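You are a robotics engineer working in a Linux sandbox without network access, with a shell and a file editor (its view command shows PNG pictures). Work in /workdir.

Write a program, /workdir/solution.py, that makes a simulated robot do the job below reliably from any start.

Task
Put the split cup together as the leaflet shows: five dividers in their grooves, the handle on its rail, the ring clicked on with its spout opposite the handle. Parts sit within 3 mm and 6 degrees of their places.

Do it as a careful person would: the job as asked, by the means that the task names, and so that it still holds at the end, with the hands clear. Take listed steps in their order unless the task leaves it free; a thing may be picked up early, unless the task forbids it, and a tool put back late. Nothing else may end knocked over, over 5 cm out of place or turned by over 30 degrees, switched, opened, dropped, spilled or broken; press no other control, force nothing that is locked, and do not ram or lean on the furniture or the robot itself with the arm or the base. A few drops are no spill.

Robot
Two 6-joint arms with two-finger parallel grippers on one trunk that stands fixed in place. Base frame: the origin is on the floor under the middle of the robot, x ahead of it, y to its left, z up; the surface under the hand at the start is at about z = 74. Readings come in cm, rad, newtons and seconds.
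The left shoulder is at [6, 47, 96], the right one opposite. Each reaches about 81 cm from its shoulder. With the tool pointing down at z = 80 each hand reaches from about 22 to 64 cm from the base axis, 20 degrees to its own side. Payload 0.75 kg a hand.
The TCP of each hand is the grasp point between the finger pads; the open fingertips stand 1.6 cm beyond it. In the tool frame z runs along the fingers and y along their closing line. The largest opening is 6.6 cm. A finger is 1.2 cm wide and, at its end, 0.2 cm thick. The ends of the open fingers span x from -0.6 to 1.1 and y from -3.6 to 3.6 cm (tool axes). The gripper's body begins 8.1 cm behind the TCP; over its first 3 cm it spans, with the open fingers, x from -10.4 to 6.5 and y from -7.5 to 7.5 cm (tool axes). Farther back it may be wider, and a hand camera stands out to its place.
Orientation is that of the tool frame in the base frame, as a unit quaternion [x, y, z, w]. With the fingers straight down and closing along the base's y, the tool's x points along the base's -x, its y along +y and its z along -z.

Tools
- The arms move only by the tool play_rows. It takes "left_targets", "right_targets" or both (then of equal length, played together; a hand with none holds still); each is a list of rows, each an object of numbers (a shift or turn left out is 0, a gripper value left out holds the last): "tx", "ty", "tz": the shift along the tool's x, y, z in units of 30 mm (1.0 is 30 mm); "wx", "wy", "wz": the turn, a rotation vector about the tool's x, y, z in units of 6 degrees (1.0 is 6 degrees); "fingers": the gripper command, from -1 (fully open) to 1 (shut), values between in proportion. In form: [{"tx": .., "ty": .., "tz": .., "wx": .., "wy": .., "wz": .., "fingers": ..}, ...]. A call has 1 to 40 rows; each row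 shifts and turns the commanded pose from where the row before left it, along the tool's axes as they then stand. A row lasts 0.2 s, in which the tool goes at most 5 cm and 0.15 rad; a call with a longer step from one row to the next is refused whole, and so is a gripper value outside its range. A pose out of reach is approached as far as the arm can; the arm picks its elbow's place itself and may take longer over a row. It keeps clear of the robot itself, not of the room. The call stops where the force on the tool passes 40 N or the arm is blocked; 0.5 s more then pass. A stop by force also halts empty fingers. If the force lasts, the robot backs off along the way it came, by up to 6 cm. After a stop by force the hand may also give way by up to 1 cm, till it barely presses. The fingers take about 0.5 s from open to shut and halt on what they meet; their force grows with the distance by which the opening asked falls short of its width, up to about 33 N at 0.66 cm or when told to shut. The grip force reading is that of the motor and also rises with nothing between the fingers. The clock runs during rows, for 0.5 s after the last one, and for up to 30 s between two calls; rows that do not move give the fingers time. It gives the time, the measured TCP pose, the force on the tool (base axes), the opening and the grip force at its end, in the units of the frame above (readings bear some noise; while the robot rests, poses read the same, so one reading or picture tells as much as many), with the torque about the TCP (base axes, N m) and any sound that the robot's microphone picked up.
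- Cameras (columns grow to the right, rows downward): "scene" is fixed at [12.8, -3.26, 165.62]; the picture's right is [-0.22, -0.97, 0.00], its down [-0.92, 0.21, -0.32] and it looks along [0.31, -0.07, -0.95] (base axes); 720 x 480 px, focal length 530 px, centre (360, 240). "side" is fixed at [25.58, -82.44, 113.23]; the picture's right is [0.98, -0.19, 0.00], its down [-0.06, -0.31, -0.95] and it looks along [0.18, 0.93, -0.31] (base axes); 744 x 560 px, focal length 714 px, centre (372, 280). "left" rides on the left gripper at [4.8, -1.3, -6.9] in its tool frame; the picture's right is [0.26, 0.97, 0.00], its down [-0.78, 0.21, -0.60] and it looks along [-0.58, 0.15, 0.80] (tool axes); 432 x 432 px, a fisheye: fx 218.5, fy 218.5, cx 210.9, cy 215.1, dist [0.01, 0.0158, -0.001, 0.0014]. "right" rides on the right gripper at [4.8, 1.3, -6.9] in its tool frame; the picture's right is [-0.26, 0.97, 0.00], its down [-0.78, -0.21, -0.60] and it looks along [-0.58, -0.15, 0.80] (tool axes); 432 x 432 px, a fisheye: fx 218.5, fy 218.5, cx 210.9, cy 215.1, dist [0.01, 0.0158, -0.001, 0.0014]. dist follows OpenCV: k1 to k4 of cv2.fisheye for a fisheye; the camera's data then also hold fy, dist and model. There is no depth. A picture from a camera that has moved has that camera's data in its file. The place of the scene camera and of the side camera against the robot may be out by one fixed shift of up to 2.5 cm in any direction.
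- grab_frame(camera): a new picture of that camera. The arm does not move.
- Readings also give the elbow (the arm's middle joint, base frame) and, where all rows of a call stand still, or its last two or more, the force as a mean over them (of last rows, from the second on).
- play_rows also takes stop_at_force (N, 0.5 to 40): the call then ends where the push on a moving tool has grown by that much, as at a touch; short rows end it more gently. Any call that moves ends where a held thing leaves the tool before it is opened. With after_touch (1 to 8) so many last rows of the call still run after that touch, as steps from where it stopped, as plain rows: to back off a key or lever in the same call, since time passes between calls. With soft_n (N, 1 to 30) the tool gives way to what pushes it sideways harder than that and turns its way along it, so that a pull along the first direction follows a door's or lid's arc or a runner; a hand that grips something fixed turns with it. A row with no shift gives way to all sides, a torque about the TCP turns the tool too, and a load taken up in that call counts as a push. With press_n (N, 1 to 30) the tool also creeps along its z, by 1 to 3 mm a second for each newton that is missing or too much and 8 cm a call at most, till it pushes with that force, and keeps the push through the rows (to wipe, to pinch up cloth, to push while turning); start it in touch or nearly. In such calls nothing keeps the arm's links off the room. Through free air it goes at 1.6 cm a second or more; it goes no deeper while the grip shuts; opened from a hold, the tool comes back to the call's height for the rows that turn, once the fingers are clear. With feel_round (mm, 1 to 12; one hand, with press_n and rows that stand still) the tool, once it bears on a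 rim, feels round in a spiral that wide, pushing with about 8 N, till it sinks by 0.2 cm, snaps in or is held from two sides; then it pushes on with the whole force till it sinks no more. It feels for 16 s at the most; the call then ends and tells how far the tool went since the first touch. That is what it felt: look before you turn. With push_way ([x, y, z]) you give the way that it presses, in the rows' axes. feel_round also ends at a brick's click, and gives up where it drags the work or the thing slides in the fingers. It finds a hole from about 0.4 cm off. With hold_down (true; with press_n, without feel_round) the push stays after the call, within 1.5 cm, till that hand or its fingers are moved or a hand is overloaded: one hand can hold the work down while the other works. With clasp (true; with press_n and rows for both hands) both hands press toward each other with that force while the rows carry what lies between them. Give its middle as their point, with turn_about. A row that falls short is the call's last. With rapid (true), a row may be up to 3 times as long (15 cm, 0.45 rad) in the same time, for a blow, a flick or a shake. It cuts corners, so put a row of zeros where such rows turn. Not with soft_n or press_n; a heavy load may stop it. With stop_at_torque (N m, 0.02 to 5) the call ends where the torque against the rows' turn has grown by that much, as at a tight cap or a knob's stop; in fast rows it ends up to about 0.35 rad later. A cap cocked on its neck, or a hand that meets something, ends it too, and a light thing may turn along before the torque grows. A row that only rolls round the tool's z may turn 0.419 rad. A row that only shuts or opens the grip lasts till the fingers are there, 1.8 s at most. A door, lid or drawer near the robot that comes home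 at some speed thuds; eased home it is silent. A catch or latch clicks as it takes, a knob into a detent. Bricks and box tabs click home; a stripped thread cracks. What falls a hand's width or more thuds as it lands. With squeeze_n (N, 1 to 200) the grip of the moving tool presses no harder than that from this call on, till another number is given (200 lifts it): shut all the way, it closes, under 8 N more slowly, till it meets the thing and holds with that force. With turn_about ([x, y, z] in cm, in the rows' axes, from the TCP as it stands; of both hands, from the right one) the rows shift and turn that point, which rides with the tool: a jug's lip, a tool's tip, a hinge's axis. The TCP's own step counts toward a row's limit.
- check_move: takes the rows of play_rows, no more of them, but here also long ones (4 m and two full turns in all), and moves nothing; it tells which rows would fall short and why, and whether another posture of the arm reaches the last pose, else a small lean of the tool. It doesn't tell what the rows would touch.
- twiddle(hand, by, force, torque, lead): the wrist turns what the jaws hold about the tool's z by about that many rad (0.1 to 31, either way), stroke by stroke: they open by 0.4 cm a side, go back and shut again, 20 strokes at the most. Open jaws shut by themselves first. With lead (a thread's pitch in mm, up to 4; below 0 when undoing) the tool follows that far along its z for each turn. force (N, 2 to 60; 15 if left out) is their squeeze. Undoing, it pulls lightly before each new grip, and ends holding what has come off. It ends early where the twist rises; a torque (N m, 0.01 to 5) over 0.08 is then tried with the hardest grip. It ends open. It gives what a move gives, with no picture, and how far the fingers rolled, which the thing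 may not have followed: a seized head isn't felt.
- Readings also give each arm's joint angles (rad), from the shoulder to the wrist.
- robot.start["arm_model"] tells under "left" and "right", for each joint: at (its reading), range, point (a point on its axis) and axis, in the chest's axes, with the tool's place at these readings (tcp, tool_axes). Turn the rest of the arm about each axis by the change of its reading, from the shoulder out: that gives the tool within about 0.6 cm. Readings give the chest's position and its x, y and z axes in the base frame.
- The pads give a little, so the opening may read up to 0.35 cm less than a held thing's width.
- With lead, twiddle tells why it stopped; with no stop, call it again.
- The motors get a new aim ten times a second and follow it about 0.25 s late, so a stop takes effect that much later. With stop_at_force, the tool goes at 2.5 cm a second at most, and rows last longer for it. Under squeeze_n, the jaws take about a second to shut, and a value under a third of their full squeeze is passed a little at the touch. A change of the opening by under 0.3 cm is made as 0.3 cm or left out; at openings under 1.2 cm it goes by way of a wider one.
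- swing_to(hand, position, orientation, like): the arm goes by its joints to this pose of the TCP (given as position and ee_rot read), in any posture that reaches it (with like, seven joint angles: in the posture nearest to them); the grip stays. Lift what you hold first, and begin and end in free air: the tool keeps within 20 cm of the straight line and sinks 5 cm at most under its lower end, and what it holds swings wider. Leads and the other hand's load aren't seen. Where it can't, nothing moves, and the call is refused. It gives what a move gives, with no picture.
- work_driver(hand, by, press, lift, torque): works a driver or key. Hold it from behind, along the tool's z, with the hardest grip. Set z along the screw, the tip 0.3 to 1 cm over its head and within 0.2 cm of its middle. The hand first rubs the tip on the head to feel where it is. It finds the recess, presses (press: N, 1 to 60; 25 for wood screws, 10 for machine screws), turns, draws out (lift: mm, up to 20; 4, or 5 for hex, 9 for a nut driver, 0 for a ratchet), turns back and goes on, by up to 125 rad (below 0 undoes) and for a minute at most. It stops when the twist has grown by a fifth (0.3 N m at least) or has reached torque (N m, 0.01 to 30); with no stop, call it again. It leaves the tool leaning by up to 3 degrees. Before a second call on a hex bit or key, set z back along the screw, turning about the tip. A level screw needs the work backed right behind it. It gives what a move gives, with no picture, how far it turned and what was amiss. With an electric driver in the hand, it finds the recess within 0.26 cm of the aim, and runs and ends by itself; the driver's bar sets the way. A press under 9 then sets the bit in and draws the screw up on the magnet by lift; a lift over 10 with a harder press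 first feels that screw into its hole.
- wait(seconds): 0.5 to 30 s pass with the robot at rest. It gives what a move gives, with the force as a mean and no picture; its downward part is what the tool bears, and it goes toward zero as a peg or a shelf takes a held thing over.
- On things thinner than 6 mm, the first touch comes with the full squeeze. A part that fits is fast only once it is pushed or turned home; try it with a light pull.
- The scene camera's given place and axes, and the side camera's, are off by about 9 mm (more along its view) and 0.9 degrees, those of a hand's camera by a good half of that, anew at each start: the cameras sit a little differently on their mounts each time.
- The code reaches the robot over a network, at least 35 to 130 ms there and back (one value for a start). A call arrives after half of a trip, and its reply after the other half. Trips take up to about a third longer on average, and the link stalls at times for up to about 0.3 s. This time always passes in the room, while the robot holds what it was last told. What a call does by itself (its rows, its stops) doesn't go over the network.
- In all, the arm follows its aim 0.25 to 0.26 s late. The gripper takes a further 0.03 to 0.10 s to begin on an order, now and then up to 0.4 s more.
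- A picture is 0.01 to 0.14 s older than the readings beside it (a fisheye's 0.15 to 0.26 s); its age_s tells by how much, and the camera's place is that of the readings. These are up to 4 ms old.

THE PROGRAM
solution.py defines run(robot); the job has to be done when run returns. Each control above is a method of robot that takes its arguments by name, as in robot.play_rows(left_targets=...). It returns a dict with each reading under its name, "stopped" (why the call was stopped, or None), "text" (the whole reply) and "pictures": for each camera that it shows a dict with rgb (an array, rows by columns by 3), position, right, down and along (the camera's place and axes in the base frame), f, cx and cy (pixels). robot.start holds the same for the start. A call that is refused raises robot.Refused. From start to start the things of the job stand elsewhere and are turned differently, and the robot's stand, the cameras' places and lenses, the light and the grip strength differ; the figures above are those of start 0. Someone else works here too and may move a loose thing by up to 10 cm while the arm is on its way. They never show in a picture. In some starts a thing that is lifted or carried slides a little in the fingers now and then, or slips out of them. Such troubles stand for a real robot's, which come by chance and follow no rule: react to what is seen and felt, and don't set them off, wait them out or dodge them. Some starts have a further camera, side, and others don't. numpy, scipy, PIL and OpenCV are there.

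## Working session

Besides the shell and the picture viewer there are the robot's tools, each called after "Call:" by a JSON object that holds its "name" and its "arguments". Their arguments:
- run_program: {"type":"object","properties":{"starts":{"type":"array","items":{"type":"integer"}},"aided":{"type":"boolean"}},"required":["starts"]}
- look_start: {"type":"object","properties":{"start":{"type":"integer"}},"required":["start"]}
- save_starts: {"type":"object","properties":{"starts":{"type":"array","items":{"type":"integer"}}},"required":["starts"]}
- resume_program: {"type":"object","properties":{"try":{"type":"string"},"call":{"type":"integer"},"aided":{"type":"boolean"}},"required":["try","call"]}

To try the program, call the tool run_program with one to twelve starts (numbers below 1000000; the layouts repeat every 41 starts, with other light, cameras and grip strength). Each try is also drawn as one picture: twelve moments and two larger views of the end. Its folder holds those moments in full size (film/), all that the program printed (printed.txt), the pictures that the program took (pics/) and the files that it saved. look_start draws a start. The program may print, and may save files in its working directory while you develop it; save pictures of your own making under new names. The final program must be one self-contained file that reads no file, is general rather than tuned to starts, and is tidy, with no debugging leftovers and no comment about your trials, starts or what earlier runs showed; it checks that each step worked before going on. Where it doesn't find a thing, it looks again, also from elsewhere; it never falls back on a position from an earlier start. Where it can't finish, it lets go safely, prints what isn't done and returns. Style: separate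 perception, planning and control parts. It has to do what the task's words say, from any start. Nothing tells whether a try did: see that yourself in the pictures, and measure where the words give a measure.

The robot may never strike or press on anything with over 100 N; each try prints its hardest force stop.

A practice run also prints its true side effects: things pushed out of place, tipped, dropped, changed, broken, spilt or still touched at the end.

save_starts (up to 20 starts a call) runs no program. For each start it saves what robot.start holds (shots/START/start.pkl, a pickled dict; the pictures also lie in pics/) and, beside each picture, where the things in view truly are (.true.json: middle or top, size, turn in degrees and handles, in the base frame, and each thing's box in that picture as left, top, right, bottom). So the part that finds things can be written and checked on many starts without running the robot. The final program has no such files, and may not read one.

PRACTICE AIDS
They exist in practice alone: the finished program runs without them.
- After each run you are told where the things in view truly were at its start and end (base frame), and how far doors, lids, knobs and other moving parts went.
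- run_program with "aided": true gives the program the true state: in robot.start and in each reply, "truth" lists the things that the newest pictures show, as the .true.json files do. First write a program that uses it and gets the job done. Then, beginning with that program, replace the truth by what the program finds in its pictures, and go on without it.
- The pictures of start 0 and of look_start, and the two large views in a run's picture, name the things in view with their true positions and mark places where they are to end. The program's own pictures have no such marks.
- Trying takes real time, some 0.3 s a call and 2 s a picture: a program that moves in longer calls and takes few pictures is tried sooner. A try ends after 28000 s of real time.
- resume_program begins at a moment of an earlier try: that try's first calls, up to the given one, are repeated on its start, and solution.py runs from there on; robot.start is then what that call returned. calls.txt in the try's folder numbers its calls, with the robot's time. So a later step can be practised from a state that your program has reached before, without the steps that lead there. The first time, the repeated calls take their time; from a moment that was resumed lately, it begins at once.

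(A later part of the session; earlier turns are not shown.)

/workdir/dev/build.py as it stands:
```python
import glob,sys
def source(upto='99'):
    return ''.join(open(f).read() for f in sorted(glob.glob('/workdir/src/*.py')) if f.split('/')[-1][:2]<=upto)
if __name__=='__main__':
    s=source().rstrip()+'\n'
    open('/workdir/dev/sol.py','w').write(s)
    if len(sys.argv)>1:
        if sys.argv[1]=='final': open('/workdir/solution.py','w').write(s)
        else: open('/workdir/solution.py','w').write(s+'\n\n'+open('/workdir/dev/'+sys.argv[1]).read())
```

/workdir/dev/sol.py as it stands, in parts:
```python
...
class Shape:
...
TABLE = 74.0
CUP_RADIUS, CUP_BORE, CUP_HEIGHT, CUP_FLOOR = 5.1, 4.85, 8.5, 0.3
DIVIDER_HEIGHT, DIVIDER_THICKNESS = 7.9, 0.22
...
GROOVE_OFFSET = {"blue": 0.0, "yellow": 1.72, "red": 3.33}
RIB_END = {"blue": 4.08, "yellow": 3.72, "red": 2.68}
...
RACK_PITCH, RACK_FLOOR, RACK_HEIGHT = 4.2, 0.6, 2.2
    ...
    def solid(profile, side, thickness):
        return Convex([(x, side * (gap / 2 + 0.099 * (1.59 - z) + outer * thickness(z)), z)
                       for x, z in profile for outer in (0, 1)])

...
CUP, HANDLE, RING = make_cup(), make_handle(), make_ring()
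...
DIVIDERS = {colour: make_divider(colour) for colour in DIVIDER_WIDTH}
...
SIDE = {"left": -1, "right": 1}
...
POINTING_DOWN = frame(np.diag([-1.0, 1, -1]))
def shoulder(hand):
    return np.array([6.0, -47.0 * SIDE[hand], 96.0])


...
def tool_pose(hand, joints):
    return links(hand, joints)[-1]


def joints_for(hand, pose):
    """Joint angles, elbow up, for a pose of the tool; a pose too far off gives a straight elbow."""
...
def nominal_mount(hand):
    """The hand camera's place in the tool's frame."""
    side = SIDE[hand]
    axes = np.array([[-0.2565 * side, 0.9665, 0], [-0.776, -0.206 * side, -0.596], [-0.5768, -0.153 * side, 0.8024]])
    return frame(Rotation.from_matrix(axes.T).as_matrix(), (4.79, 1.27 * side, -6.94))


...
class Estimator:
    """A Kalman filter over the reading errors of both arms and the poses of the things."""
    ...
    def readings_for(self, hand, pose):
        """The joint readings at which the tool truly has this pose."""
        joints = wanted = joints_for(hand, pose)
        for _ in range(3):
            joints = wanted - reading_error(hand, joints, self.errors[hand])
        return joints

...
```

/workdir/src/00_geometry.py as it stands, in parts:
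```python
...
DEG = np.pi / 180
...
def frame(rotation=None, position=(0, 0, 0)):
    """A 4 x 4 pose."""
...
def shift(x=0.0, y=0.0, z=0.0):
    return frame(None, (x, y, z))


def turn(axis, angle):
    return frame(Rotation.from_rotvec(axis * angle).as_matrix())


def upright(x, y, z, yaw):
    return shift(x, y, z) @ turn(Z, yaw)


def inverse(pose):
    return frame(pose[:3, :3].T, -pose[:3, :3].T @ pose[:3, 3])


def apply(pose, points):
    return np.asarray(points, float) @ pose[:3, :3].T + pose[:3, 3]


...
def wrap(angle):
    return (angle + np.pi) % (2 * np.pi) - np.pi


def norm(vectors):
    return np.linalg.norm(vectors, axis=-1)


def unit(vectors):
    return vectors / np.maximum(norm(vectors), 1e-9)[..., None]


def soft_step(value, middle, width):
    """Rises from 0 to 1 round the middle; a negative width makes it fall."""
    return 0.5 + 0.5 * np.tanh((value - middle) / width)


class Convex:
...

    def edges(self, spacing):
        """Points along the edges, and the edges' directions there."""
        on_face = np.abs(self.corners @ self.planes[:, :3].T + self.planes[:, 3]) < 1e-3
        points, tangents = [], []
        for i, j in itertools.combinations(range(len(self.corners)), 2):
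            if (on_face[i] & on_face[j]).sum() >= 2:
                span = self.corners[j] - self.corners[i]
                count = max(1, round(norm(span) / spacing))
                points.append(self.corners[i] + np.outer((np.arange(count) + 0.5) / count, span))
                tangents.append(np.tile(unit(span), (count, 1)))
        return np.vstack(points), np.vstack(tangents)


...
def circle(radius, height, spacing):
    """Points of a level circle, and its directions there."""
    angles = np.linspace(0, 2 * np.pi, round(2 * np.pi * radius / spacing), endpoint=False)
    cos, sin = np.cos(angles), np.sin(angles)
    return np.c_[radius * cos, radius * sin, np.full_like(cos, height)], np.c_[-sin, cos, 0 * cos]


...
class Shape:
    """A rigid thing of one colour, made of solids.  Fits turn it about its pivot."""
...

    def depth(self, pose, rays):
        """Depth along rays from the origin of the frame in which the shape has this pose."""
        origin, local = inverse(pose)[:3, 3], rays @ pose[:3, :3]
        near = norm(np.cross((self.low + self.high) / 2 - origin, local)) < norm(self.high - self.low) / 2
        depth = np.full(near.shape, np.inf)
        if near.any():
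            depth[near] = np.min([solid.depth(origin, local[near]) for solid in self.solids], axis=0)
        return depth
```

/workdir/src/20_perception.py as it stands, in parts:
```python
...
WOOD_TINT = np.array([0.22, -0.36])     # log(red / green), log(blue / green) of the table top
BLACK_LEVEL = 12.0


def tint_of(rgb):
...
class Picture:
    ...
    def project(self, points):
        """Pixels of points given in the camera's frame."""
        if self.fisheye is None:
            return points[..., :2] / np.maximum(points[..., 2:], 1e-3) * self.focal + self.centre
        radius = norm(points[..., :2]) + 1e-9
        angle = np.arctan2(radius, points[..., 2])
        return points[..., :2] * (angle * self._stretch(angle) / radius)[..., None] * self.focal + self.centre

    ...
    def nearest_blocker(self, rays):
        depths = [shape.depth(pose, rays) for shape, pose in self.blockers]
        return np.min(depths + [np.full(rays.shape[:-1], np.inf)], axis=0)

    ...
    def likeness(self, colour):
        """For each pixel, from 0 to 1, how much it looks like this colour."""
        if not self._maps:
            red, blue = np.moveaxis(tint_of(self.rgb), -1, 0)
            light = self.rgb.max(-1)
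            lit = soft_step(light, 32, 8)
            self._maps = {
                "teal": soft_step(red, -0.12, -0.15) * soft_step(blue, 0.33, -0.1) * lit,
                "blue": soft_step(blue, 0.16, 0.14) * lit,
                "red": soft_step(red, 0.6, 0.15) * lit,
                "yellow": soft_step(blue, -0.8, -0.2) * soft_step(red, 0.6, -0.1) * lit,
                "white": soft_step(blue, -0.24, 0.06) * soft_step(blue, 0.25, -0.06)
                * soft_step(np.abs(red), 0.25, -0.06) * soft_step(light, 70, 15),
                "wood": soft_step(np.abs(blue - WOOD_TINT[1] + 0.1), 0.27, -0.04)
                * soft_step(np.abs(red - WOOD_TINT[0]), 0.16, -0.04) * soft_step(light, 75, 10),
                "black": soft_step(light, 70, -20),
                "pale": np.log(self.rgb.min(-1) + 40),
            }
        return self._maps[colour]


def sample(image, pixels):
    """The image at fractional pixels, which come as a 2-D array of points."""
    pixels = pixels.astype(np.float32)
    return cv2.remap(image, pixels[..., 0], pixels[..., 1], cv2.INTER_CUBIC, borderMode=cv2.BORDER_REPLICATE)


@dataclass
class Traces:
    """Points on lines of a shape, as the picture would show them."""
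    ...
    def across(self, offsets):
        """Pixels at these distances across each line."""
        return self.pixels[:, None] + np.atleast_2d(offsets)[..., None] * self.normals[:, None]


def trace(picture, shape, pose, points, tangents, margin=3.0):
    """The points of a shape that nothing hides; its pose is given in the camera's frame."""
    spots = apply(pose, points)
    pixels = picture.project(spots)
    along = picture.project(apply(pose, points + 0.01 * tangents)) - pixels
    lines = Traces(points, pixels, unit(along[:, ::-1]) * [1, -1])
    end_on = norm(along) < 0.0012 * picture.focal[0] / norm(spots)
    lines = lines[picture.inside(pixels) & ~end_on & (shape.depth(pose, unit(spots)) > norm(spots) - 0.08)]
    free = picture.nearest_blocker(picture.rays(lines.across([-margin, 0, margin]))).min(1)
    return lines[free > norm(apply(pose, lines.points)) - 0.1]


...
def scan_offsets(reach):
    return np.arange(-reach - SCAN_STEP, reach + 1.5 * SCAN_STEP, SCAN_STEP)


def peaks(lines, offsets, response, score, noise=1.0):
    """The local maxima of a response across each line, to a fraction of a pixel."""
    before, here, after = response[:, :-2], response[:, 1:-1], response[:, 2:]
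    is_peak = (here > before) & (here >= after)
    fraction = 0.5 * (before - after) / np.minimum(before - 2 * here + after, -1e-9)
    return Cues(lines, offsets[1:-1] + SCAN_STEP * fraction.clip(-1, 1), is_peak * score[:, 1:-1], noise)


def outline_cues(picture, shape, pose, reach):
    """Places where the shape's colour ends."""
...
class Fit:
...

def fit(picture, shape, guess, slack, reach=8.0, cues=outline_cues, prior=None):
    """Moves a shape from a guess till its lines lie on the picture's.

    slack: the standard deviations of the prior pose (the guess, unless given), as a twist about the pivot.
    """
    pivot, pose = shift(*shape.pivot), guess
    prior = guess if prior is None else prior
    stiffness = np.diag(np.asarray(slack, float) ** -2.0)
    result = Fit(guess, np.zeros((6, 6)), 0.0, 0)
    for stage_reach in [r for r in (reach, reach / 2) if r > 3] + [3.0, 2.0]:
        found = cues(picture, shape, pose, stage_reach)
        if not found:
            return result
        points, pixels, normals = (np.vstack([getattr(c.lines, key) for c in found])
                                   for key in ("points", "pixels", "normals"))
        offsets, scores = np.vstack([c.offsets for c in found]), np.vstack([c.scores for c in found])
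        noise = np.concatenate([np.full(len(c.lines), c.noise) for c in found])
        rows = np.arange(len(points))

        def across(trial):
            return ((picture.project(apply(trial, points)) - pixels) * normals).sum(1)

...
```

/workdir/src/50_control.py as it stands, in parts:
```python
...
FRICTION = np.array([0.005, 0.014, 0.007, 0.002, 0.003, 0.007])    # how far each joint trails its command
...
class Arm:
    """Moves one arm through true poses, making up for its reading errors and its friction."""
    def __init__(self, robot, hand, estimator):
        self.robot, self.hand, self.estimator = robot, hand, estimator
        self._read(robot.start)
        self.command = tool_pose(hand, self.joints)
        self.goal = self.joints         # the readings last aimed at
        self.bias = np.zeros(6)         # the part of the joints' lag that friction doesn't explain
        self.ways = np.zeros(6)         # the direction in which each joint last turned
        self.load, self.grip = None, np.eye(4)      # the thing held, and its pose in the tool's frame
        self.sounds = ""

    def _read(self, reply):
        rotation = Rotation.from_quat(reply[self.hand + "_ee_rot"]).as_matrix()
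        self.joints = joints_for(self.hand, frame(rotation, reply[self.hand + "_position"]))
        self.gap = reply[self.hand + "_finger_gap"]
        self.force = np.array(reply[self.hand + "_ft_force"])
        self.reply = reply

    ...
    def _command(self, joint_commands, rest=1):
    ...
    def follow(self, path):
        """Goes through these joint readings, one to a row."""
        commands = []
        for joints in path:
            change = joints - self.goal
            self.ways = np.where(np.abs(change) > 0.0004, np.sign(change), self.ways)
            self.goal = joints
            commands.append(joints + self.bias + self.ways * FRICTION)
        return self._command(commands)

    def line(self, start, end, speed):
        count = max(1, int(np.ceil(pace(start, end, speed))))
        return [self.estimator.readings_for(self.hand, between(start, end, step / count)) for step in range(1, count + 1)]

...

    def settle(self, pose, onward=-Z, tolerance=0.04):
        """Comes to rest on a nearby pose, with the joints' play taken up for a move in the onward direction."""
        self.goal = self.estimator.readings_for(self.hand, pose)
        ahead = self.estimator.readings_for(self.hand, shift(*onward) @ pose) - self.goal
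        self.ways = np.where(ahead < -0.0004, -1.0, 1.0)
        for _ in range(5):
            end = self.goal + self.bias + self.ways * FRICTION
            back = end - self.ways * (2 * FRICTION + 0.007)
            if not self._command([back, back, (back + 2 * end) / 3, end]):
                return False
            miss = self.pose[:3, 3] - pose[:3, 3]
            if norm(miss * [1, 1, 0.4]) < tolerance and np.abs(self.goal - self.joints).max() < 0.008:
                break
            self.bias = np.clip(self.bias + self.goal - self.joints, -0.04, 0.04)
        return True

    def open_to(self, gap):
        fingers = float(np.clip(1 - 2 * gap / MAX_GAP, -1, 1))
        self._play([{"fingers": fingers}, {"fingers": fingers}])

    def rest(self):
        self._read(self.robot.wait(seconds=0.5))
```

View /workdir/view/a.png

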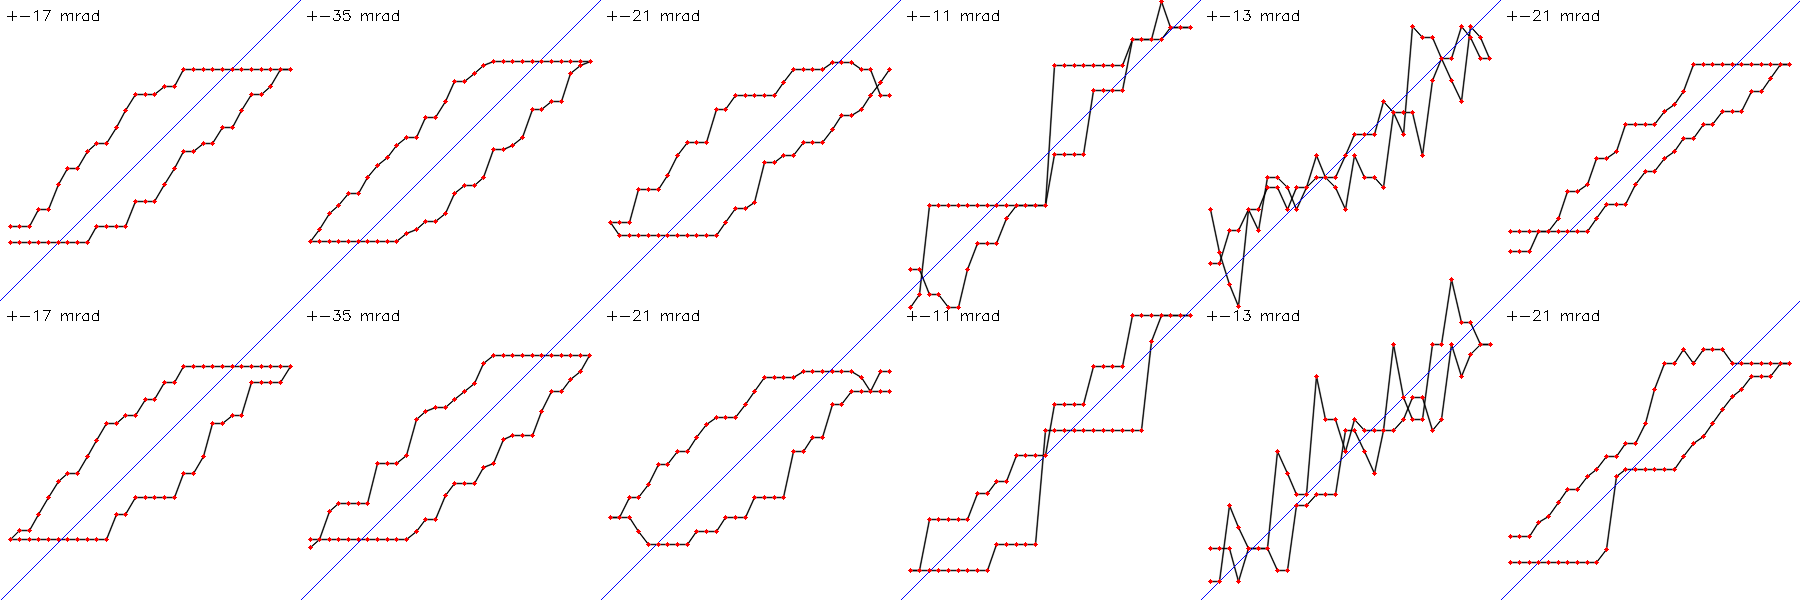

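```bash
cd /workdir/dev; python3 - <<'E'
s=open('../src/00_geometry.py').read()
s=s.replace('''    def edges(self, spacing):
        """Points along the edges''','''    def holds(self, points):
        return (points @ self.planes[:, :3].T + self.planes[:, 3] < 0).all(-1)

    def edges(self, spacing):
        """Points along the edges''')
s=s.replace('''    def edges(self, spacing):
        rims =''','''    def holds(self, points):
        radius, height = norm(points[:, :2]), points[:, 2]
        return (self.inner < radius) & (radius < self.outer) & (self.bottom < height) & (height < self.top)

    def edges(self, spacing):
        rims =''')
s=s.replace('''    def depth(self, pose, rays):
        """Depth along''','''    def filling(self, heights, spacing):
        """Points of a grid that lie inside the shape."""
        steps = spacing * np.arange(-20, 21)
        grid = np.array(list(itertools.product(steps, steps, heights)))
        return grid[np.any([solid.holds(grid) for solid in self.solids], axis=0)]

    def depth(self, pose, rays):
        """Depth along''')
open('../src/00_geometry.py','w').write(s)

s=open('../src/20_perception.py').read()
s=s.replace('''                "pale": np.log(self.rgb.min(-1) + 40),
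''','''                "pale": pale,
                "rim": soft_step(np.log(pale + 20) - np.log(cv2.morphologyEx(pale, cv2.MORPH_OPEN, DISC) + 20), 0.2, 0.1)
                * soft_step(blue, -0.3, 0.08),
''').replace("light = self.rgb.max(-1)\n","light, pale = self.rgb.max(-1), self.rgb.min(-1)\n").replace("BLACK_LEVEL = 12.0\n","BLACK_LEVEL = 12.0\nDISC = cv2.getStructuringElement(cv2.MORPH_ELLIPSE, (13, 13))\n")
s=s.replace('''@dataclass
class Fit:''','''def rim_cues(picture, pose, reach):
    """Places where the cup's bright rim ends, on its outside and on its inside."""
    offsets, pale, found = scan_offsets(reach), picture.likeness("pale"), []
    for radius, outward in ((CUP_RADIUS, 1.01), (CUP_BORE, 0.99)):
        lines = trace(picture, CUP, pose, *circle(radius, CUP_HEIGHT, 0.3))
        if len(lines):
            away = picture.project(apply(pose, lines.points * [outward, outward, 1])) - lines.pixels
            lines.normals *= np.sign((away * lines.normals).sum(1))[:, None]
            drop = sample(pale, lines.across(offsets - 0.6)) - sample(pale, lines.across(offsets + 0.6))
            on_rim = sample(picture.likeness("rim"), lines.across(offsets - 1.2))
            found.append(peaks(lines, offsets, drop, on_rim * drop.clip(0) / (np.abs(drop) + 10)))
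    return found


def groove_points(grooves):
    return np.array([(end * RIB_END[colour], side * GROOVE_OFFSET[colour], z)
                     for colour, side in grooves for end in BOTH for z in np.arange(3.0, 7.5, 0.4)]).reshape(-1, 3)


def faces_camera(points, pose):
    """Which groove points the camera sees from the front; only there does a groove show as a dark line."""
    toward = inverse(pose)[:3, 3] - points
    ahead = -toward[:, 0] * np.sign(points[:, 0])
    return ahead > np.maximum(1.3 * np.abs(toward[:, 1]), 0.2 * toward[:, 2])


def groove_depth(picture, middles, sides):
    """How much darker the picture is at the middles than to both sides."""
    shade = picture.likeness("pale")
    return np.log((sample(shade, middles + sides) + 20) * (sample(shade, middles - sides) + 20)) / 2 \\
        - np.log(sample(shade, middles) + 20)


def groove_cues(picture, pose, reach, grooves):
    points = groove_points(grooves)
    points = points[faces_camera(points, pose)]
    lines = trace(picture, CUP, pose, points, np.tile(Z, (len(points), 1)))
    if not len(lines):
        return []
    offsets = scan_offsets(reach)
    rib = ((picture.project(apply(pose, lines.points + 0.27 * Y)) - lines.pixels) * lines.normals).sum(1)
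    depth = groove_depth(picture, lines.across(offsets), (rib[:, None] * lines.normals)[:, None])
    return [peaks(lines, offsets, depth, depth.clip(0) / (np.abs(depth) + 0.08), noise=1.5)]


def cup_cues(picture, pose, reach, empty_grooves, parts):
    """The cup's rim, its empty grooves and the outlines of the parts that it holds."""
    others = picture.blockers
    placed = [(shape, pose @ seat) for shape, seat in parts]
    picture.blockers = others + placed
    found = rim_cues(picture, pose, reach) + groove_cues(picture, pose, reach, empty_grooves)
    for index, (shape, seat) in enumerate(parts):
        picture.blockers = others + [(CUP, pose)] + placed[:index] + placed[index + 1:]
        for cues in outline_cues(picture, shape, pose @ seat, reach):
            cues.lines.points, cues.noise = apply(seat, cues.lines.points), 2.0
            found.append(cues)
    picture.blockers = others
    return found


CUP_WALL = Shape("white", CUP.solids[:1])
CUP_YAWS = np.arange(360) * DEG


def cup_yaw_votes(picture, pose, empty_grooves, parts):
    """For each further turn of a cup whose rim is known: the evidence of its inside, and that of its rail."""
    def seen(points):
        spots = np.array([apply(pose @ turn(Z, yaw), points) for yaw in CUP_YAWS])
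        pixels, rays = picture.project(spots), unit(spots)
        free = np.minimum(CUP_WALL.depth(pose, rays), picture.nearest_blocker(rays)) > norm(spots) - 0.1
        return pixels, free & picture.inside(pixels)

    inside = np.zeros(len(CUP_YAWS))
    if empty_grooves:
        points = groove_points(empty_grooves)
        pixels, visible = seen(points)
        visible &= np.array([faces_camera(points, pose @ turn(Z, yaw)) for yaw in CUP_YAWS])
        depth = groove_depth(picture, pixels, seen(points + 0.27 * Y)[0] - pixels)
        inside += (np.tanh(depth / 0.15) * visible).sum(1) / 20
    for shape, seat in parts:
        if shape in DIVIDERS.values():
            pixels, visible = seen(apply(seat, shape.filling([DIVIDER_HEIGHT - 0.1], 0.5)))
            inside += (sample(picture.likeness(shape.colour), pixels) * visible).sum(1) / 8
    tops = [(x, y, 1.2) for x in (6.05, 6.25) for y in np.arange(-1, 1.1, 0.25)]
    tops += [(5.8, y, z) for y in np.arange(-0.6, 0.7, 0.2) for z in (4.0, 5.5, 7.0)]
    pixels, visible = seen(np.array(tops))
    unlike_wood = sample(1 - picture.likeness("wood"), pixels) * visible
    beside = np.maximum(np.roll(unlike_wood, 25, 0), np.roll(unlike_wood, -25, 0))
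    visible &= np.roll(visible, 25, 0) | np.roll(visible, -25, 0)
    return inside, ((unlike_wood - beside - 0.15) * visible).sum(1) / len(tops)


def candidates(picture, marks, centre, radius, yaw_step=10 * DEG, count=6):
    """Upright poses on the table, best first, at which a thing's marks fall on their colours.

    marks: pairs of a colour and points, at a few heights, inside the thing.
    """
    cell = 0.25
    pad = int(max(norm(points[:, :2]).max() for _, points in marks) / cell) + 2
    size = 2 * int(radius / cell) + 1
    steps = cell * (np.arange(size + 2 * pad) - size // 2 - pad)
    ground = np.stack(np.meshgrid(steps + centre[0], steps + centre[1], [TABLE], indexing="ij"), -1)[:, :, 0]
    layers = {}
    for colour, height in {(colour, z) for colour, points in marks for z in points[:, 2]}:
        pixels = picture.project(apply(inverse(picture.pose), ground + height * Z))
        shown = np.maximum(picture.likeness(colour), 0.3 * picture.likeness("black"))
        layer = np.where(picture.inside(pixels), sample(shown, pixels), np.float32(0.25))
        layers[colour, height] = cv2.GaussianBlur(layer + cv2.dilate(layer, np.ones((3, 3))), (0, 0), 0.8) / 2
    yaws = np.arange(0, 2 * np.pi - 1e-6, yaw_step)
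    scores = np.zeros((len(yaws), size, size), np.float32)
    for score, yaw in zip(scores, yaws):
        for colour, points in marks:
            for (i, j), height in zip(np.rint(apply(turn(Z, yaw), points)[:, :2] / cell).astype(int) + pad, points[:, 2]):
                score += layers[colour, height][i:i + size, j:j + size]
    scores /= sum(len(points) for _, points in marks)
    found = []
    for _ in range(count):
        k, i, j = np.unravel_index(scores.argmax(), scores.shape)
        found.append((float(scores[k, i, j]), upright(*ground[i + pad, j + pad], yaws[k])))
        scores[np.abs(wrap(yaws - yaws[k])) < 35 * DEG, max(i - 10, 0):i + 11, max(j - 10, 0):j + 11] = 0
    return found


CUP_MARKS = [("rim", circle((CUP_RADIUS + CUP_BORE) / 2, CUP_HEIGHT, 0.4)[0])]
HANDLE_MARKS = [("teal", HANDLE.filling([0.3, 2.0, 3.7, 5.5], 0.48))]
RING_MARKS = [("teal", RING.filling([1.02, 1.5], 0.55))]


def rack_marks(slots):
    return [(colour, DIVIDERS[colour].filling([4.0, 6.0, 7.6], 1.0) + (0, RACK_PITCH * slot, RACK_FLOOR))
            for colour, slot in slots]


@dataclass
class Fit:''')
s=s.replace("def fit(picture, shape, guess, slack, reach=8.0, cues=outline_cues, prior=None):","def fit(picture, shape, guess, slack, reach=8.0, cues=None, prior=None):")
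s=s.replace("        found = cues(picture, shape, pose, stage_reach)\n","        found = cues(picture, pose, stage_reach) if cues else outline_cues(picture, shape, pose, stage_reach)\n")
s=s.replace('''    lines = lines[picture.inside(pixels) & ~end_on & (shape.depth(pose, unit(spots)) > norm(spots) - 0.08)]
''','''    lines = lines[picture.inside(pixels) & ~end_on & (shape.depth(pose, unit(spots)) > norm(spots) - 0.08)]
''')
open('../src/20_perception.py','w').write(s)

s=open('../src/50_control.py').read()
s=s.replace('''        rotation = Rotation.from_quat(reply[self.hand + "_ee_rot"]).as_matrix()
        self.joints = joints_for(self.hand, frame(rotation, reply[self.hand + "_position"]))
''','''        self.joints = np.delete(reply[self.hand + "_joint angles"], 2)
''')
s=s.replace("        self.bias = np.zeros(6)         # the part of the joints' lag that friction doesn't explain\n","")
s=s.replace("commands.append(joints + self.bias + self.ways * FRICTION)","commands.append(joints + self.ways * FRICTION)")
i=s.index("    def settle("); j=s.index("    def open_to(")
s=s[:i]+'''    def take_stock(self, trust=1.0):
        """After a move through free air: the command has drifted by as much as the arm has missed its goal."""
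        self.command = tool_pose(self.hand, self.goal + self.ways * FRICTION + trust * (self.joints - self.goal))

    def settle(self, pose, onward=-Z, tolerance=0.08):
        """Comes to rest on a nearby pose, with the joints' play taken up for a move in the onward direction."""
        self.goal = self.estimator.readings_for(self.hand, pose)
        ahead = self.estimator.readings_for(self.hand, shift(*onward) @ pose) - self.goal
        self.ways = np.where(ahead < -0.0004, -1.0, 1.0)
        end, back = self.goal + self.ways * FRICTION, self.ways * (2 * FRICTION + 0.009)
        for trust in (1.0, 0.8, 0.6, 0.6):
            if not self._command([end - share * back for share in (1, 1, 0.5, 0.2, 0.07, 0)]):
                return False
            self.take_stock(trust)
            if norm((self.pose - pose)[:3, 3] * [1, 1, 0.5]) < tolerance:
                break
        return True

'''+s[j:]
open('../src/50_control.py','w').write(s)
E
cat > h_data.py <<'E'
import pickle
def tool_at(position, heading, pitch=0.0):
    return upright(*position, heading) @ POINTING_DOWN @ turn(Y, pitch)
def pose_of(t):
    n=t['name']; c=np.array(t['centre'],float); off={'split cup':-.62,'spout ring':.95}.get(n,0)
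    return upright(c[0],c[1],74,t['yaw']*DEG)@shift(off)
def run(robot):
    est=Estimator([]); A={h:Arm(robot,h,est) for h in SIDE}; log=[]
    def jgo(a,P):
        q=joints_for(a.hand,P); q0=a.goal; n=int(np.ceil(abs(q-q0).max()/.09))+2; a.follow([q0+(q-q0)*k/n for k in range(1,n+1)]); a.take_stock()
    def snap(cam,tag):
        g=robot.grab_frame(camera=cam); log.append(dict(tag=tag,cam=cam,pic=g['pictures'][cam],q=A[cam].joints if cam in A else None,truth=g.get('truth'))); return g
    park={h:tool_at((32,-42*SIDE[h],104),35*DEG*SIDE[h],-10*DEG) for h in SIDE}
    for h in SIDE: jgo(A[h],park[h])
    for h in SIDE: snap(h,'park')
    tr={t['name']:t for t in snap('scene','scene')['truth']}
    def view(h,c,d,z,tag,heading=None,pitch=0,side=0):
        v=np.array(c[:2])-shoulder(h)[:2]; hd=np.arctan2(v[1],v[0]) if heading is None else heading
        for pt in np.arange(pitch,-45,-5):
            R=tool_at((0,0,0),hd,pt*DEG); cam=np.r_[c[:2],z]+apply(turn(Z,hd),[-d,side,0]); P=shift(*(cam-apply(R,nominal_mount(h)[:3,3])))@R
            if joints_for(h,P)[2]>.55: jgo(A[h],P); A[h].rest(); snap(h,tag); return
    near=lambda c:min(SIDE,key=lambda h:norm(np.array(c[:2])-shoulder(h)[:2]))
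    for h in SIDE:
        c=pose_of(tr['split cup'])[:3,3]
        if near(c)==h:
            for d,s in ((2,0),(9,0),(3,7),(3,-7),(-2,0)): view(h,c,d,98,'cup',side=s)
        for n in ('cup handle','spout ring'):
            c=tr[n]['centre']
            if near(c)==h: view(h,c,7,97,n); view(h,c,5,93.5,n)
        if h=='left':
            t=tr['divider rack']; view(h,t['centre'],11,99,'rack',t['yaw']*DEG,-20); view(h,t['centre'],7.5,92,'rack',t['yaw']*DEG,-22,side=1.3)
        jgo(A[h],park[h])
    pickle.dump((log,tr),open('log.pkl','wb'))
E
python3 build.py h_data.py; python3 -c "import sol; print([len(m[0][1]) for m in (sol.CUP_MARKS,sol.HANDLE_MARKS,sol.RING_MARKS)])"
```

```text
[78, 110, 157]
```

Call:
{"name": "run_program", "arguments": {"starts": [1,2,4,6,7,8,9,10,11,12], "aided": true}}

```text
start 1: the program ran to its end; ended at 58 s after 40 calls; force stops 0; side effects: none; picture: runs/011_start1/film.png
truly, at the start (base frame, cm): split cup middle [45.5, -14.7, 78.2], turned 155.0 degrees; blue divider middle [46.2, 15.6, 78.5], turned -81.0 degrees; yellow divider middle [54.7, 16.9, 78.5], turned -81.0 degrees; yellow divider middle [38.1, 14.3, 78.5], turned -81.0 degrees; red divider middle [42.1, 14.9, 78.5], turned -81.0 degrees; red divider middle [50.4, 16.2, 78.5], turned -81.0 degrees; cup handle middle [29.8, -32.3, 76.9], turned 26.0 degrees; spout ring middle [55.4, -32.6, 75.3], turned 0.0 degrees; divider rack middle [46.3, 15.6, 75.1], turned -81.0 degrees
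truly, at the end (base frame, cm): split cup middle [45.5, -14.7, 78.2], turned 155.0 degrees; blue divider middle [46.2, 15.6, 78.5], turned -81.0 degrees; yellow divider middle [54.7, 16.9, 78.5], turned -81.0 degrees; yellow divider middle [38.1, 14.3, 78.5], turned -81.0 degrees; red divider middle [42.1, 14.9, 78.5], turned -81.0 degrees; red divider middle [50.4, 16.2, 78.5], turned -81.0 degrees; cup handle middle [29.8, -32.3, 76.9], turned 26.0 degrees; spout ring middle [55.4, -32.6, 75.3], turned 0.0 degrees; red painting middle [37.6, 50.0, 74.8], turned -96.0 degrees; purple painting middle [50.6, 50.0, 74.8], turned -82.0 degrees; divider rack middle [46.3, 15.6, 75.1], turned -81.0 degrees

start 2: the program ran to its end; ended at 53 s after 37 calls; force stops 0; side effects: none; picture: runs/011_start2/film.png
truly, at the start (base frame, cm): split cup middle [50.2, 5.1, 78.2], turned 23.0 degrees; blue divider middle [52.4, 20.3, 78.5], turned -92.0 degrees; yellow divider middle [61.0, 20.0, 78.5], turned -92.0 degrees; yellow divider middle [44.2, 20.7, 78.5], turned -92.0 degrees; red divider middle [48.2, 20.5, 78.5], turned -92.0 degrees; red divider middle [56.6, 20.2, 78.5], turned -92.0 degrees; cup handle middle [38.1, -1.6, 76.9], turned 159.0 degrees; spout ring middle [44.6, -15.7, 75.3], turned -67.0 degrees; divider rack middle [52.5, 20.3, 75.1], turned -92.0 degrees; red painting middle [37.6, 60.0, 74.8], turned -96.0 degrees; purple painting middle [50.6, 60.0, 74.8], turned -82.0 degrees
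truly, at the end (base frame, cm): split cup middle [41.6, 6.4, 78.2], turned 21.0 degrees; blue divider middle [52.4, 20.3, 78.5], turned -92.0 degrees; yellow divider middle [61.0, 20.0, 78.5], turned -92.0 degrees; yellow divider middle [44.2, 20.7, 78.5], turned -92.0 degrees; red divider middle [48.2, 20.5, 78.5], turned -92.0 degrees; red divider middle [56.6, 20.2, 78.5], turned -92.0 degrees; cup handle middle [38.1, -1.6, 76.9], turned 159.0 degrees; spout ring middle [44.6, -15.7, 75.3], turned -67.0 degrees; red painting middle [37.6, 60.0, 74.8], turned -96.0 degrees; purple painting middle [50.6, 60.0, 74.8], turned -82.0 degrees; divider rack middle [52.5, 20.3, 75.1], turned -92.0 degrees

start 4: the program ran to its end; ended at 58 s after 40 calls; force stops 0; side effects: none; picture: runs/011_start4/film.png
truly, at the start (base frame, cm): split cup middle [39.2, 2.1, 78.2], turned -121.0 degrees; blue divider middle [29.3, 23.5, 78.5], turned -123.0 degrees; yellow divider middle [36.4, 18.7, 78.5], turned -123.0 degrees; yellow divider middle [22.4, 27.9, 78.5], turned -123.0 degrees; red divider middle [25.7, 25.8, 78.5], turned -123.0 degrees; red divider middle [32.8, 21.1, 78.5], turned -123.0 degrees; cup handle middle [26.7, -9.7, 76.9], turned -109.0 degrees; spout ring middle [30.7, -26.6, 75.3], turned 149.0 degrees; divider rack middle [29.3, 23.4, 75.1], turned -123.0 degrees; split cup leaflet middle [62.8, 0.9, 87.3], turned -97.0 degrees; purple painting middle [40.6, 60.0, 74.8], turned -82.0 degrees; orange squeeze bottle middle [78.1, 37.0, 81.9], turned -90.0 degrees; red painting middle [27.6, 60.0, 74.8], turned -96.0 degrees; teal squeeze bottle middle [76.6, 44.5, 81.9], turned -90.0 degrees
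truly, at the end (base frame, cm): split cup middle [39.2, 2.1, 78.2], turned -121.0 degrees; blue divider middle [29.3, 23.5, 78.5], turned -123.0 degrees; yellow divider middle [36.4, 18.7, 78.5], turned -123.0 degrees; yellow divider middle [22.4, 27.9, 78.5], turned -123.0 degrees; red divider middle [25.7, 25.8, 78.5], turned -123.0 degrees; red divider middle [32.8, 21.1, 78.5], turned -123.0 degrees; cup handle middle [26.7, -9.7, 76.9], turned -109.0 degrees; spout ring middle [30.7, -26.6, 75.3], turned 149.0 degrees; red painting middle [27.6, 60.0, 74.8], turned -96.0 degrees; divider rack middle [29.3, 23.4, 75.1], turned -123.0 degrees; purple painting middle [40.6, 60.0, 74.8], turned -82.0 degrees; spindle knob middle [52.6, -62.5, 74.9], turned -90.0 degrees; hub disc middle [45.6, -68.5, 74.7], turned -90.0 degrees

start 6: the program ran to its end; ended at 54 s after 40 calls; force stops 0; side effects: none; picture: runs/011_start6/film.png
truly, at the start (base frame, cm): split cup middle [46.7, -10.8, 78.2], turned 69.0 degrees; blue divider middle [38.7, 12.6, 78.5], turned -72.0 degrees; yellow divider middle [46.9, 15.3, 78.5], turned -72.0 degrees; yellow divider middle [30.9, 10.1, 78.5], turned -72.0 degrees; red divider middle [34.7, 11.3, 78.5], turned -72.0 degrees; red divider middle [42.7, 13.9, 78.5], turned -72.0 degrees; cup handle middle [29.7, -15.2, 76.9], turned 46.0 degrees; spout ring middle [40.2, -33.3, 75.3], turned 145.0 degrees; divider rack middle [38.8, 12.6, 75.1], turned -72.0 degrees; split cup leaflet middle [71.0, -20.9, 87.3], turned -83.0 degrees
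truly, at the end (base frame, cm): split cup middle [46.7, -10.8, 78.2], turned 69.0 degrees; blue divider middle [38.7, 12.6, 78.5], turned -72.0 degrees; yellow divider middle [46.9, 15.3, 78.5], turned -72.0 degrees; yellow divider middle [30.9, 10.1, 78.5], turned -72.0 degrees; red divider middle [34.7, 11.3, 78.5], turned -72.0 degrees; red divider middle [42.7, 13.9, 78.5], turned -72.0 degrees; cup handle middle [29.7, -15.2, 76.9], turned 46.0 degrees; spout ring middle [40.2, -33.3, 75.3], turned 145.0 degrees; red painting middle [32.6, 50.0, 74.8], turned -96.0 degrees; purple painting middle [45.6, 50.0, 74.8], turned -82.0 degrees; divider rack middle [38.8, 12.6, 75.1], turned -72.0 degrees

start 7: the program ran to its end; ended at 55 s after 40 calls; force stops 0; side effects: none; picture: runs/011_start7/film.png
truly, at the start (base frame, cm): split cup middle [47.7, -5.2, 78.2], turned 154.0 degrees; blue divider middle [43.8, 18.6, 78.5], turned -106.0 degrees; yellow divider middle [52.1, 16.2, 78.5], turned -106.0 degrees; yellow divider middle [36.0, 20.9, 78.5], turned -106.0 degrees; red divider middle [39.8, 19.8, 78.5], turned -106.0 degrees; red divider middle [47.9, 17.4, 78.5], turned -106.0 degrees; cup handle middle [28.7, -18.6, 76.9], turned -177.0 degrees; spout ring middle [41.1, -22.9, 75.3], turned -161.0 degrees; divider rack middle [43.9, 18.6, 75.1], turned -106.0 degrees; split cup leaflet middle [69.7, 1.1, 87.3], turned -99.0 degrees
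truly, at the end (base frame, cm): split cup middle [47.7, -5.2, 78.2], turned 154.0 degrees; blue divider middle [43.8, 18.6, 78.5], turned -106.0 degrees; yellow divider middle [52.1, 16.2, 78.5], turned -106.0 degrees; yellow divider middle [36.0, 20.9, 78.5], turned -106.0 degrees; red divider middle [39.8, 19.8, 78.5], turned -106.0 degrees; red divider middle [47.9, 17.4, 78.5], turned -106.0 degrees; cup handle middle [28.7, -18.6, 76.9], turned -177.0 degrees; spout ring middle [41.1, -22.9, 75.3], turned -161.0 degrees; red painting middle [32.6, 55.0, 74.8], turned -96.0 degrees; purple painting middle [45.6, 55.0, 74.8], turned -82.0 degrees; divider rack middle [43.9, 18.6, 75.1], turned -106.0 degrees

start 8: the program ran to its end; ended at 57 s after 40 calls; force stops 0; side effects: none; picture: runs/011_start8/film.png
truly, at the start (base frame, cm): split cup middle [35.5, -0.7, 78.2], turned -170.0 degrees; blue divider middle [41.4, 13.1, 78.5], turned -82.0 degrees; yellow divider middle [49.9, 14.3, 78.5], turned -82.0 degrees; yellow divider middle [33.3, 11.9, 78.5], turned -82.0 degrees; red divider middle [37.3, 12.5, 78.5], turned -82.0 degrees; red divider middle [45.6, 13.7, 78.5], turned -82.0 degrees; cup handle middle [60.2, -27.0, 76.9], turned -88.0 degrees; spout ring middle [48.7, -17.1, 75.3], turned -126.0 degrees; divider rack middle [41.5, 13.1, 75.1], turned -82.0 degrees
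truly, at the end (base frame, cm): split cup middle [35.5, -0.7, 78.2], turned -170.0 degrees; blue divider middle [41.4, 13.1, 78.5], turned -82.0 degrees; yellow divider middle [49.9, 14.3, 78.5], turned -82.0 degrees; yellow divider middle [33.3, 11.9, 78.5], turned -82.0 degrees; red divider middle [37.3, 12.5, 78.5], turned -82.0 degrees; red divider middle [45.6, 13.7, 78.5], turned -82.0 degrees; cup handle middle [60.2, -27.0, 76.9], turned -88.0 degrees; spout ring middle [48.7, -17.1, 75.3], turned -126.0 degrees; red painting middle [37.6, 50.0, 74.8], turned -96.0 degrees; purple painting middle [50.6, 50.0, 74.8], turned -82.0 degrees; divider rack middle [41.5, 13.1, 75.1], turned -82.0 degrees

start 9: the program crashed; ended at 9 s after 5 calls; force stops 0; side effects: none; picture: runs/011_start9/film.png
truly, at the start (base frame, cm): split cup middle [42.2, -9.1, 78.2], turned 43.0 degrees; blue divider middle [35.8, 7.2, 78.5], turned -75.0 degrees; yellow divider middle [44.1, 9.4, 78.5], turned -75.0 degrees; yellow divider middle [27.9, 5.0, 78.5], turned -75.0 degrees; red divider middle [31.8, 6.1, 78.5], turned -75.0 degrees; red divider middle [39.9, 8.3, 78.5], turned -75.0 degrees; cup handle middle [28.8, -29.3, 76.9], turned -133.0 degrees; spout ring middle [41.0, -35.6, 75.3], turned -116.0 degrees; divider rack middle [35.9, 7.2, 75.1], turned -75.0 degrees; split cup leaflet middle [67.1, -1.1, 87.3], turned -93.0 degrees; red painting middle [32.6, 45.0, 74.8], turned -96.0 degrees; purple painting middle [45.6, 45.0, 74.8], turned -82.0 degrees
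truly, at the end (base frame, cm): split cup middle [42.2, -9.1, 78.2], turned 43.0 degrees; blue divider middle [35.8, 7.2, 78.5], turned -75.0 degrees; yellow divider middle [44.1, 9.4, 78.5], turned -75.0 degrees; yellow divider middle [27.9, 5.0, 78.5], turned -75.0 degrees; red divider middle [31.8, 6.1, 78.5], turned -75.0 degrees; red divider middle [39.9, 8.3, 78.5], turned -75.0 degrees; cup handle middle [28.8, -29.3, 76.9], turned -133.0 degrees; spout ring middle [41.0, -35.6, 75.3], turned -116.0 degrees; red painting middle [32.6, 45.0, 74.8], turned -96.0 degrees; purple painting middle [45.6, 45.0, 74.8], turned -82.0 degrees
Traceback (most recent call last):
  File "solution.py", line 926, in run
    t=tr['divider rack']; view(h,t['centre'],11,99,'rack',t['yaw']*DEG,-20); view(h,t['centre'],7.5,92,'rack',t['yaw']*DEG,-22,side=1.3)
      ~~^^^^^^^^^^^^^^^^
KeyError: 'divider rack'

start 10: the program ran to its end; ended at 51 s after 40 calls; force stops 0; side effects: none; picture: runs/011_start10/film.png
truly, at the start (base frame, cm): split cup middle [30.9, -9.9, 78.2], turned -133.0 degrees; blue divider middle [37.8, 11.0, 78.5], turned -109.0 degrees; yellow divider middle [46.0, 8.2, 78.5], turned -109.0 degrees; yellow divider middle [30.1, 13.7, 78.5], turned -109.0 degrees; red divider middle [33.9, 12.4, 78.5], turned -109.0 degrees; red divider middle [41.8, 9.7, 78.5], turned -109.0 degrees; cup handle middle [26.7, -26.8, 76.9], turned -44.0 degrees; spout ring middle [39.1, -26.9, 75.3], turned 73.0 degrees; divider rack middle [37.9, 11.0, 75.1], turned -109.0 degrees; split cup leaflet middle [64.0, -14.1, 87.3], turned -86.0 degrees; red painting middle [32.6, 45.0, 74.8], turned -96.0 degrees; purple painting middle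 [45.6, 45.0, 74.8], turned -82.0 degrees
truly, at the end (base frame, cm): split cup middle [30.9, -9.9, 78.2], turned -133.0 degrees; blue divider middle [37.8, 11.0, 78.5], turned -109.0 degrees; yellow divider middle [46.0, 8.2, 78.5], turned -109.0 degrees; yellow divider middle [30.1, 13.7, 78.5], turned -109.0 degrees; red divider middle [33.9, 12.4, 78.5], turned -109.0 degrees; red divider middle [41.8, 9.7, 78.5], turned -109.0 degrees; cup handle middle [26.7, -26.8, 76.9], turned -44.0 degrees; spout ring middle [39.1, -26.9, 75.3], turned 73.0 degrees; red painting middle [32.6, 45.0, 74.8], turned -96.0 degrees; purple painting middle [45.6, 45.0, 74.8], turned -82.0 degrees; divider rack middle [37.9, 11.0, 75.1], turned -109.0 degrees

start 11: the program ran to its end; ended at 57 s after 37 calls; force stops 0; side effects: none; picture: runs/011_start11/film.png
truly, at the start (base frame, cm): split cup middle [52.7, 5.8, 78.2], turned 110.0 degrees; blue divider middle [53.6, 26.9, 78.5], turned -98.0 degrees; yellow divider middle [62.1, 25.7, 78.5], turned -98.0 degrees; yellow divider middle [45.4, 27.9, 78.5], turned -98.0 degrees; red divider middle [49.4, 27.4, 78.5], turned -98.0 degrees; red divider middle [57.7, 26.3, 78.5], turned -98.0 degrees; cup handle middle [40.6, -10.1, 76.9], turned 20.0 degrees; spout ring middle [56.2, -17.4, 75.3], turned -127.0 degrees; divider rack middle [53.7, 26.8, 75.1], turned -98.0 degrees; red painting middle [42.6, 60.0, 74.8], turned -96.0 degrees; purple painting middle [55.6, 60.0, 74.8], turned -82.0 degrees
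truly, at the end (base frame, cm): split cup middle [52.7, 5.8, 78.2], turned 110.0 degrees; blue divider middle [53.6, 26.9, 78.5], turned -98.0 degrees; yellow divider middle [62.1, 25.7, 78.5], turned -98.0 degrees; yellow divider middle [45.4, 27.9, 78.5], turned -98.0 degrees; red divider middle [49.4, 27.4, 78.5], turned -98.0 degrees; red divider middle [57.7, 26.3, 78.5], turned -98.0 degrees; cup handle middle [40.6, -10.1, 76.9], turned 20.0 degrees; spout ring middle [56.2, -17.4, 75.3], turned -127.0 degrees; red painting middle [42.6, 60.0, 74.8], turned -96.0 degrees; divider rack middle [53.7, 26.8, 75.1], turned -98.0 degrees; purple painting middle [55.6, 60.0, 74.8], turned -82.0 degrees

start 12: the program ran to its end; ended at 53 s after 40 calls; force stops 0; side effects: none; picture: runs/011_start12/film.png
truly, at the start (base frame, cm): split cup middle [31.1, -8.3, 78.2], turned 175.0 degrees; blue divider middle [31.9, 20.0, 78.5], turned -74.0 degrees; yellow divider middle [40.2, 22.3, 78.5], turned -74.0 degrees; yellow divider middle [24.0, 17.7, 78.5], turned -74.0 degrees; red divider middle [27.8, 18.8, 78.5], turned -74.0 degrees; red divider middle [35.9, 21.1, 78.5], turned -74.0 degrees; cup handle middle [35.8, 2.9, 76.9], turned 137.0 degrees; spout ring middle [45.4, -8.9, 75.3], turned 89.0 degrees; divider rack middle [32.0, 20.0, 75.1], turned -74.0 degrees; split cup leaflet middle [68.5, -14.9, 87.3], turned -82.0 degrees; purple painting middle [40.6, 55.0, 74.8], turned -82.0 degrees; red painting middle [27.6, 55.0, 74.8], turned -96.0 degrees; orange squeeze bottle middle [78.1, 32.0, 81.9], turned -90.0 degrees; teal squeeze bottle middle [76.6, 39.5, 81.9], turned -90.0 degrees
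truly, at the end (base frame, cm): split cup middle [31.1, -8.3, 78.2], turned 175.0 degrees; blue divider middle [31.9, 20.0, 78.5], turned -74.0 degrees; yellow divider middle [40.2, 22.3, 78.5], turned -74.0 degrees; yellow divider middle [24.0, 17.7, 78.5], turned -74.0 degrees; red divider middle [27.8, 18.8, 78.5], turned -74.0 degrees; red divider middle [35.9, 21.1, 78.5], turned -74.0 degrees; cup handle middle [35.8, 2.9, 76.9], turned 137.0 degrees; spout ring middle [45.4, -8.9, 75.3], turned 89.0 degrees; red painting middle [27.6, 55.0, 74.8], turned -96.0 degrees; purple painting middle [40.6, 55.0, 74.8], turned -82.0 degrees; divider rack middle [32.0, 20.0, 75.1], turned -74.0 degrees; spindle knob middle [52.6, -67.5, 74.9], turned -90.0 degrees
```

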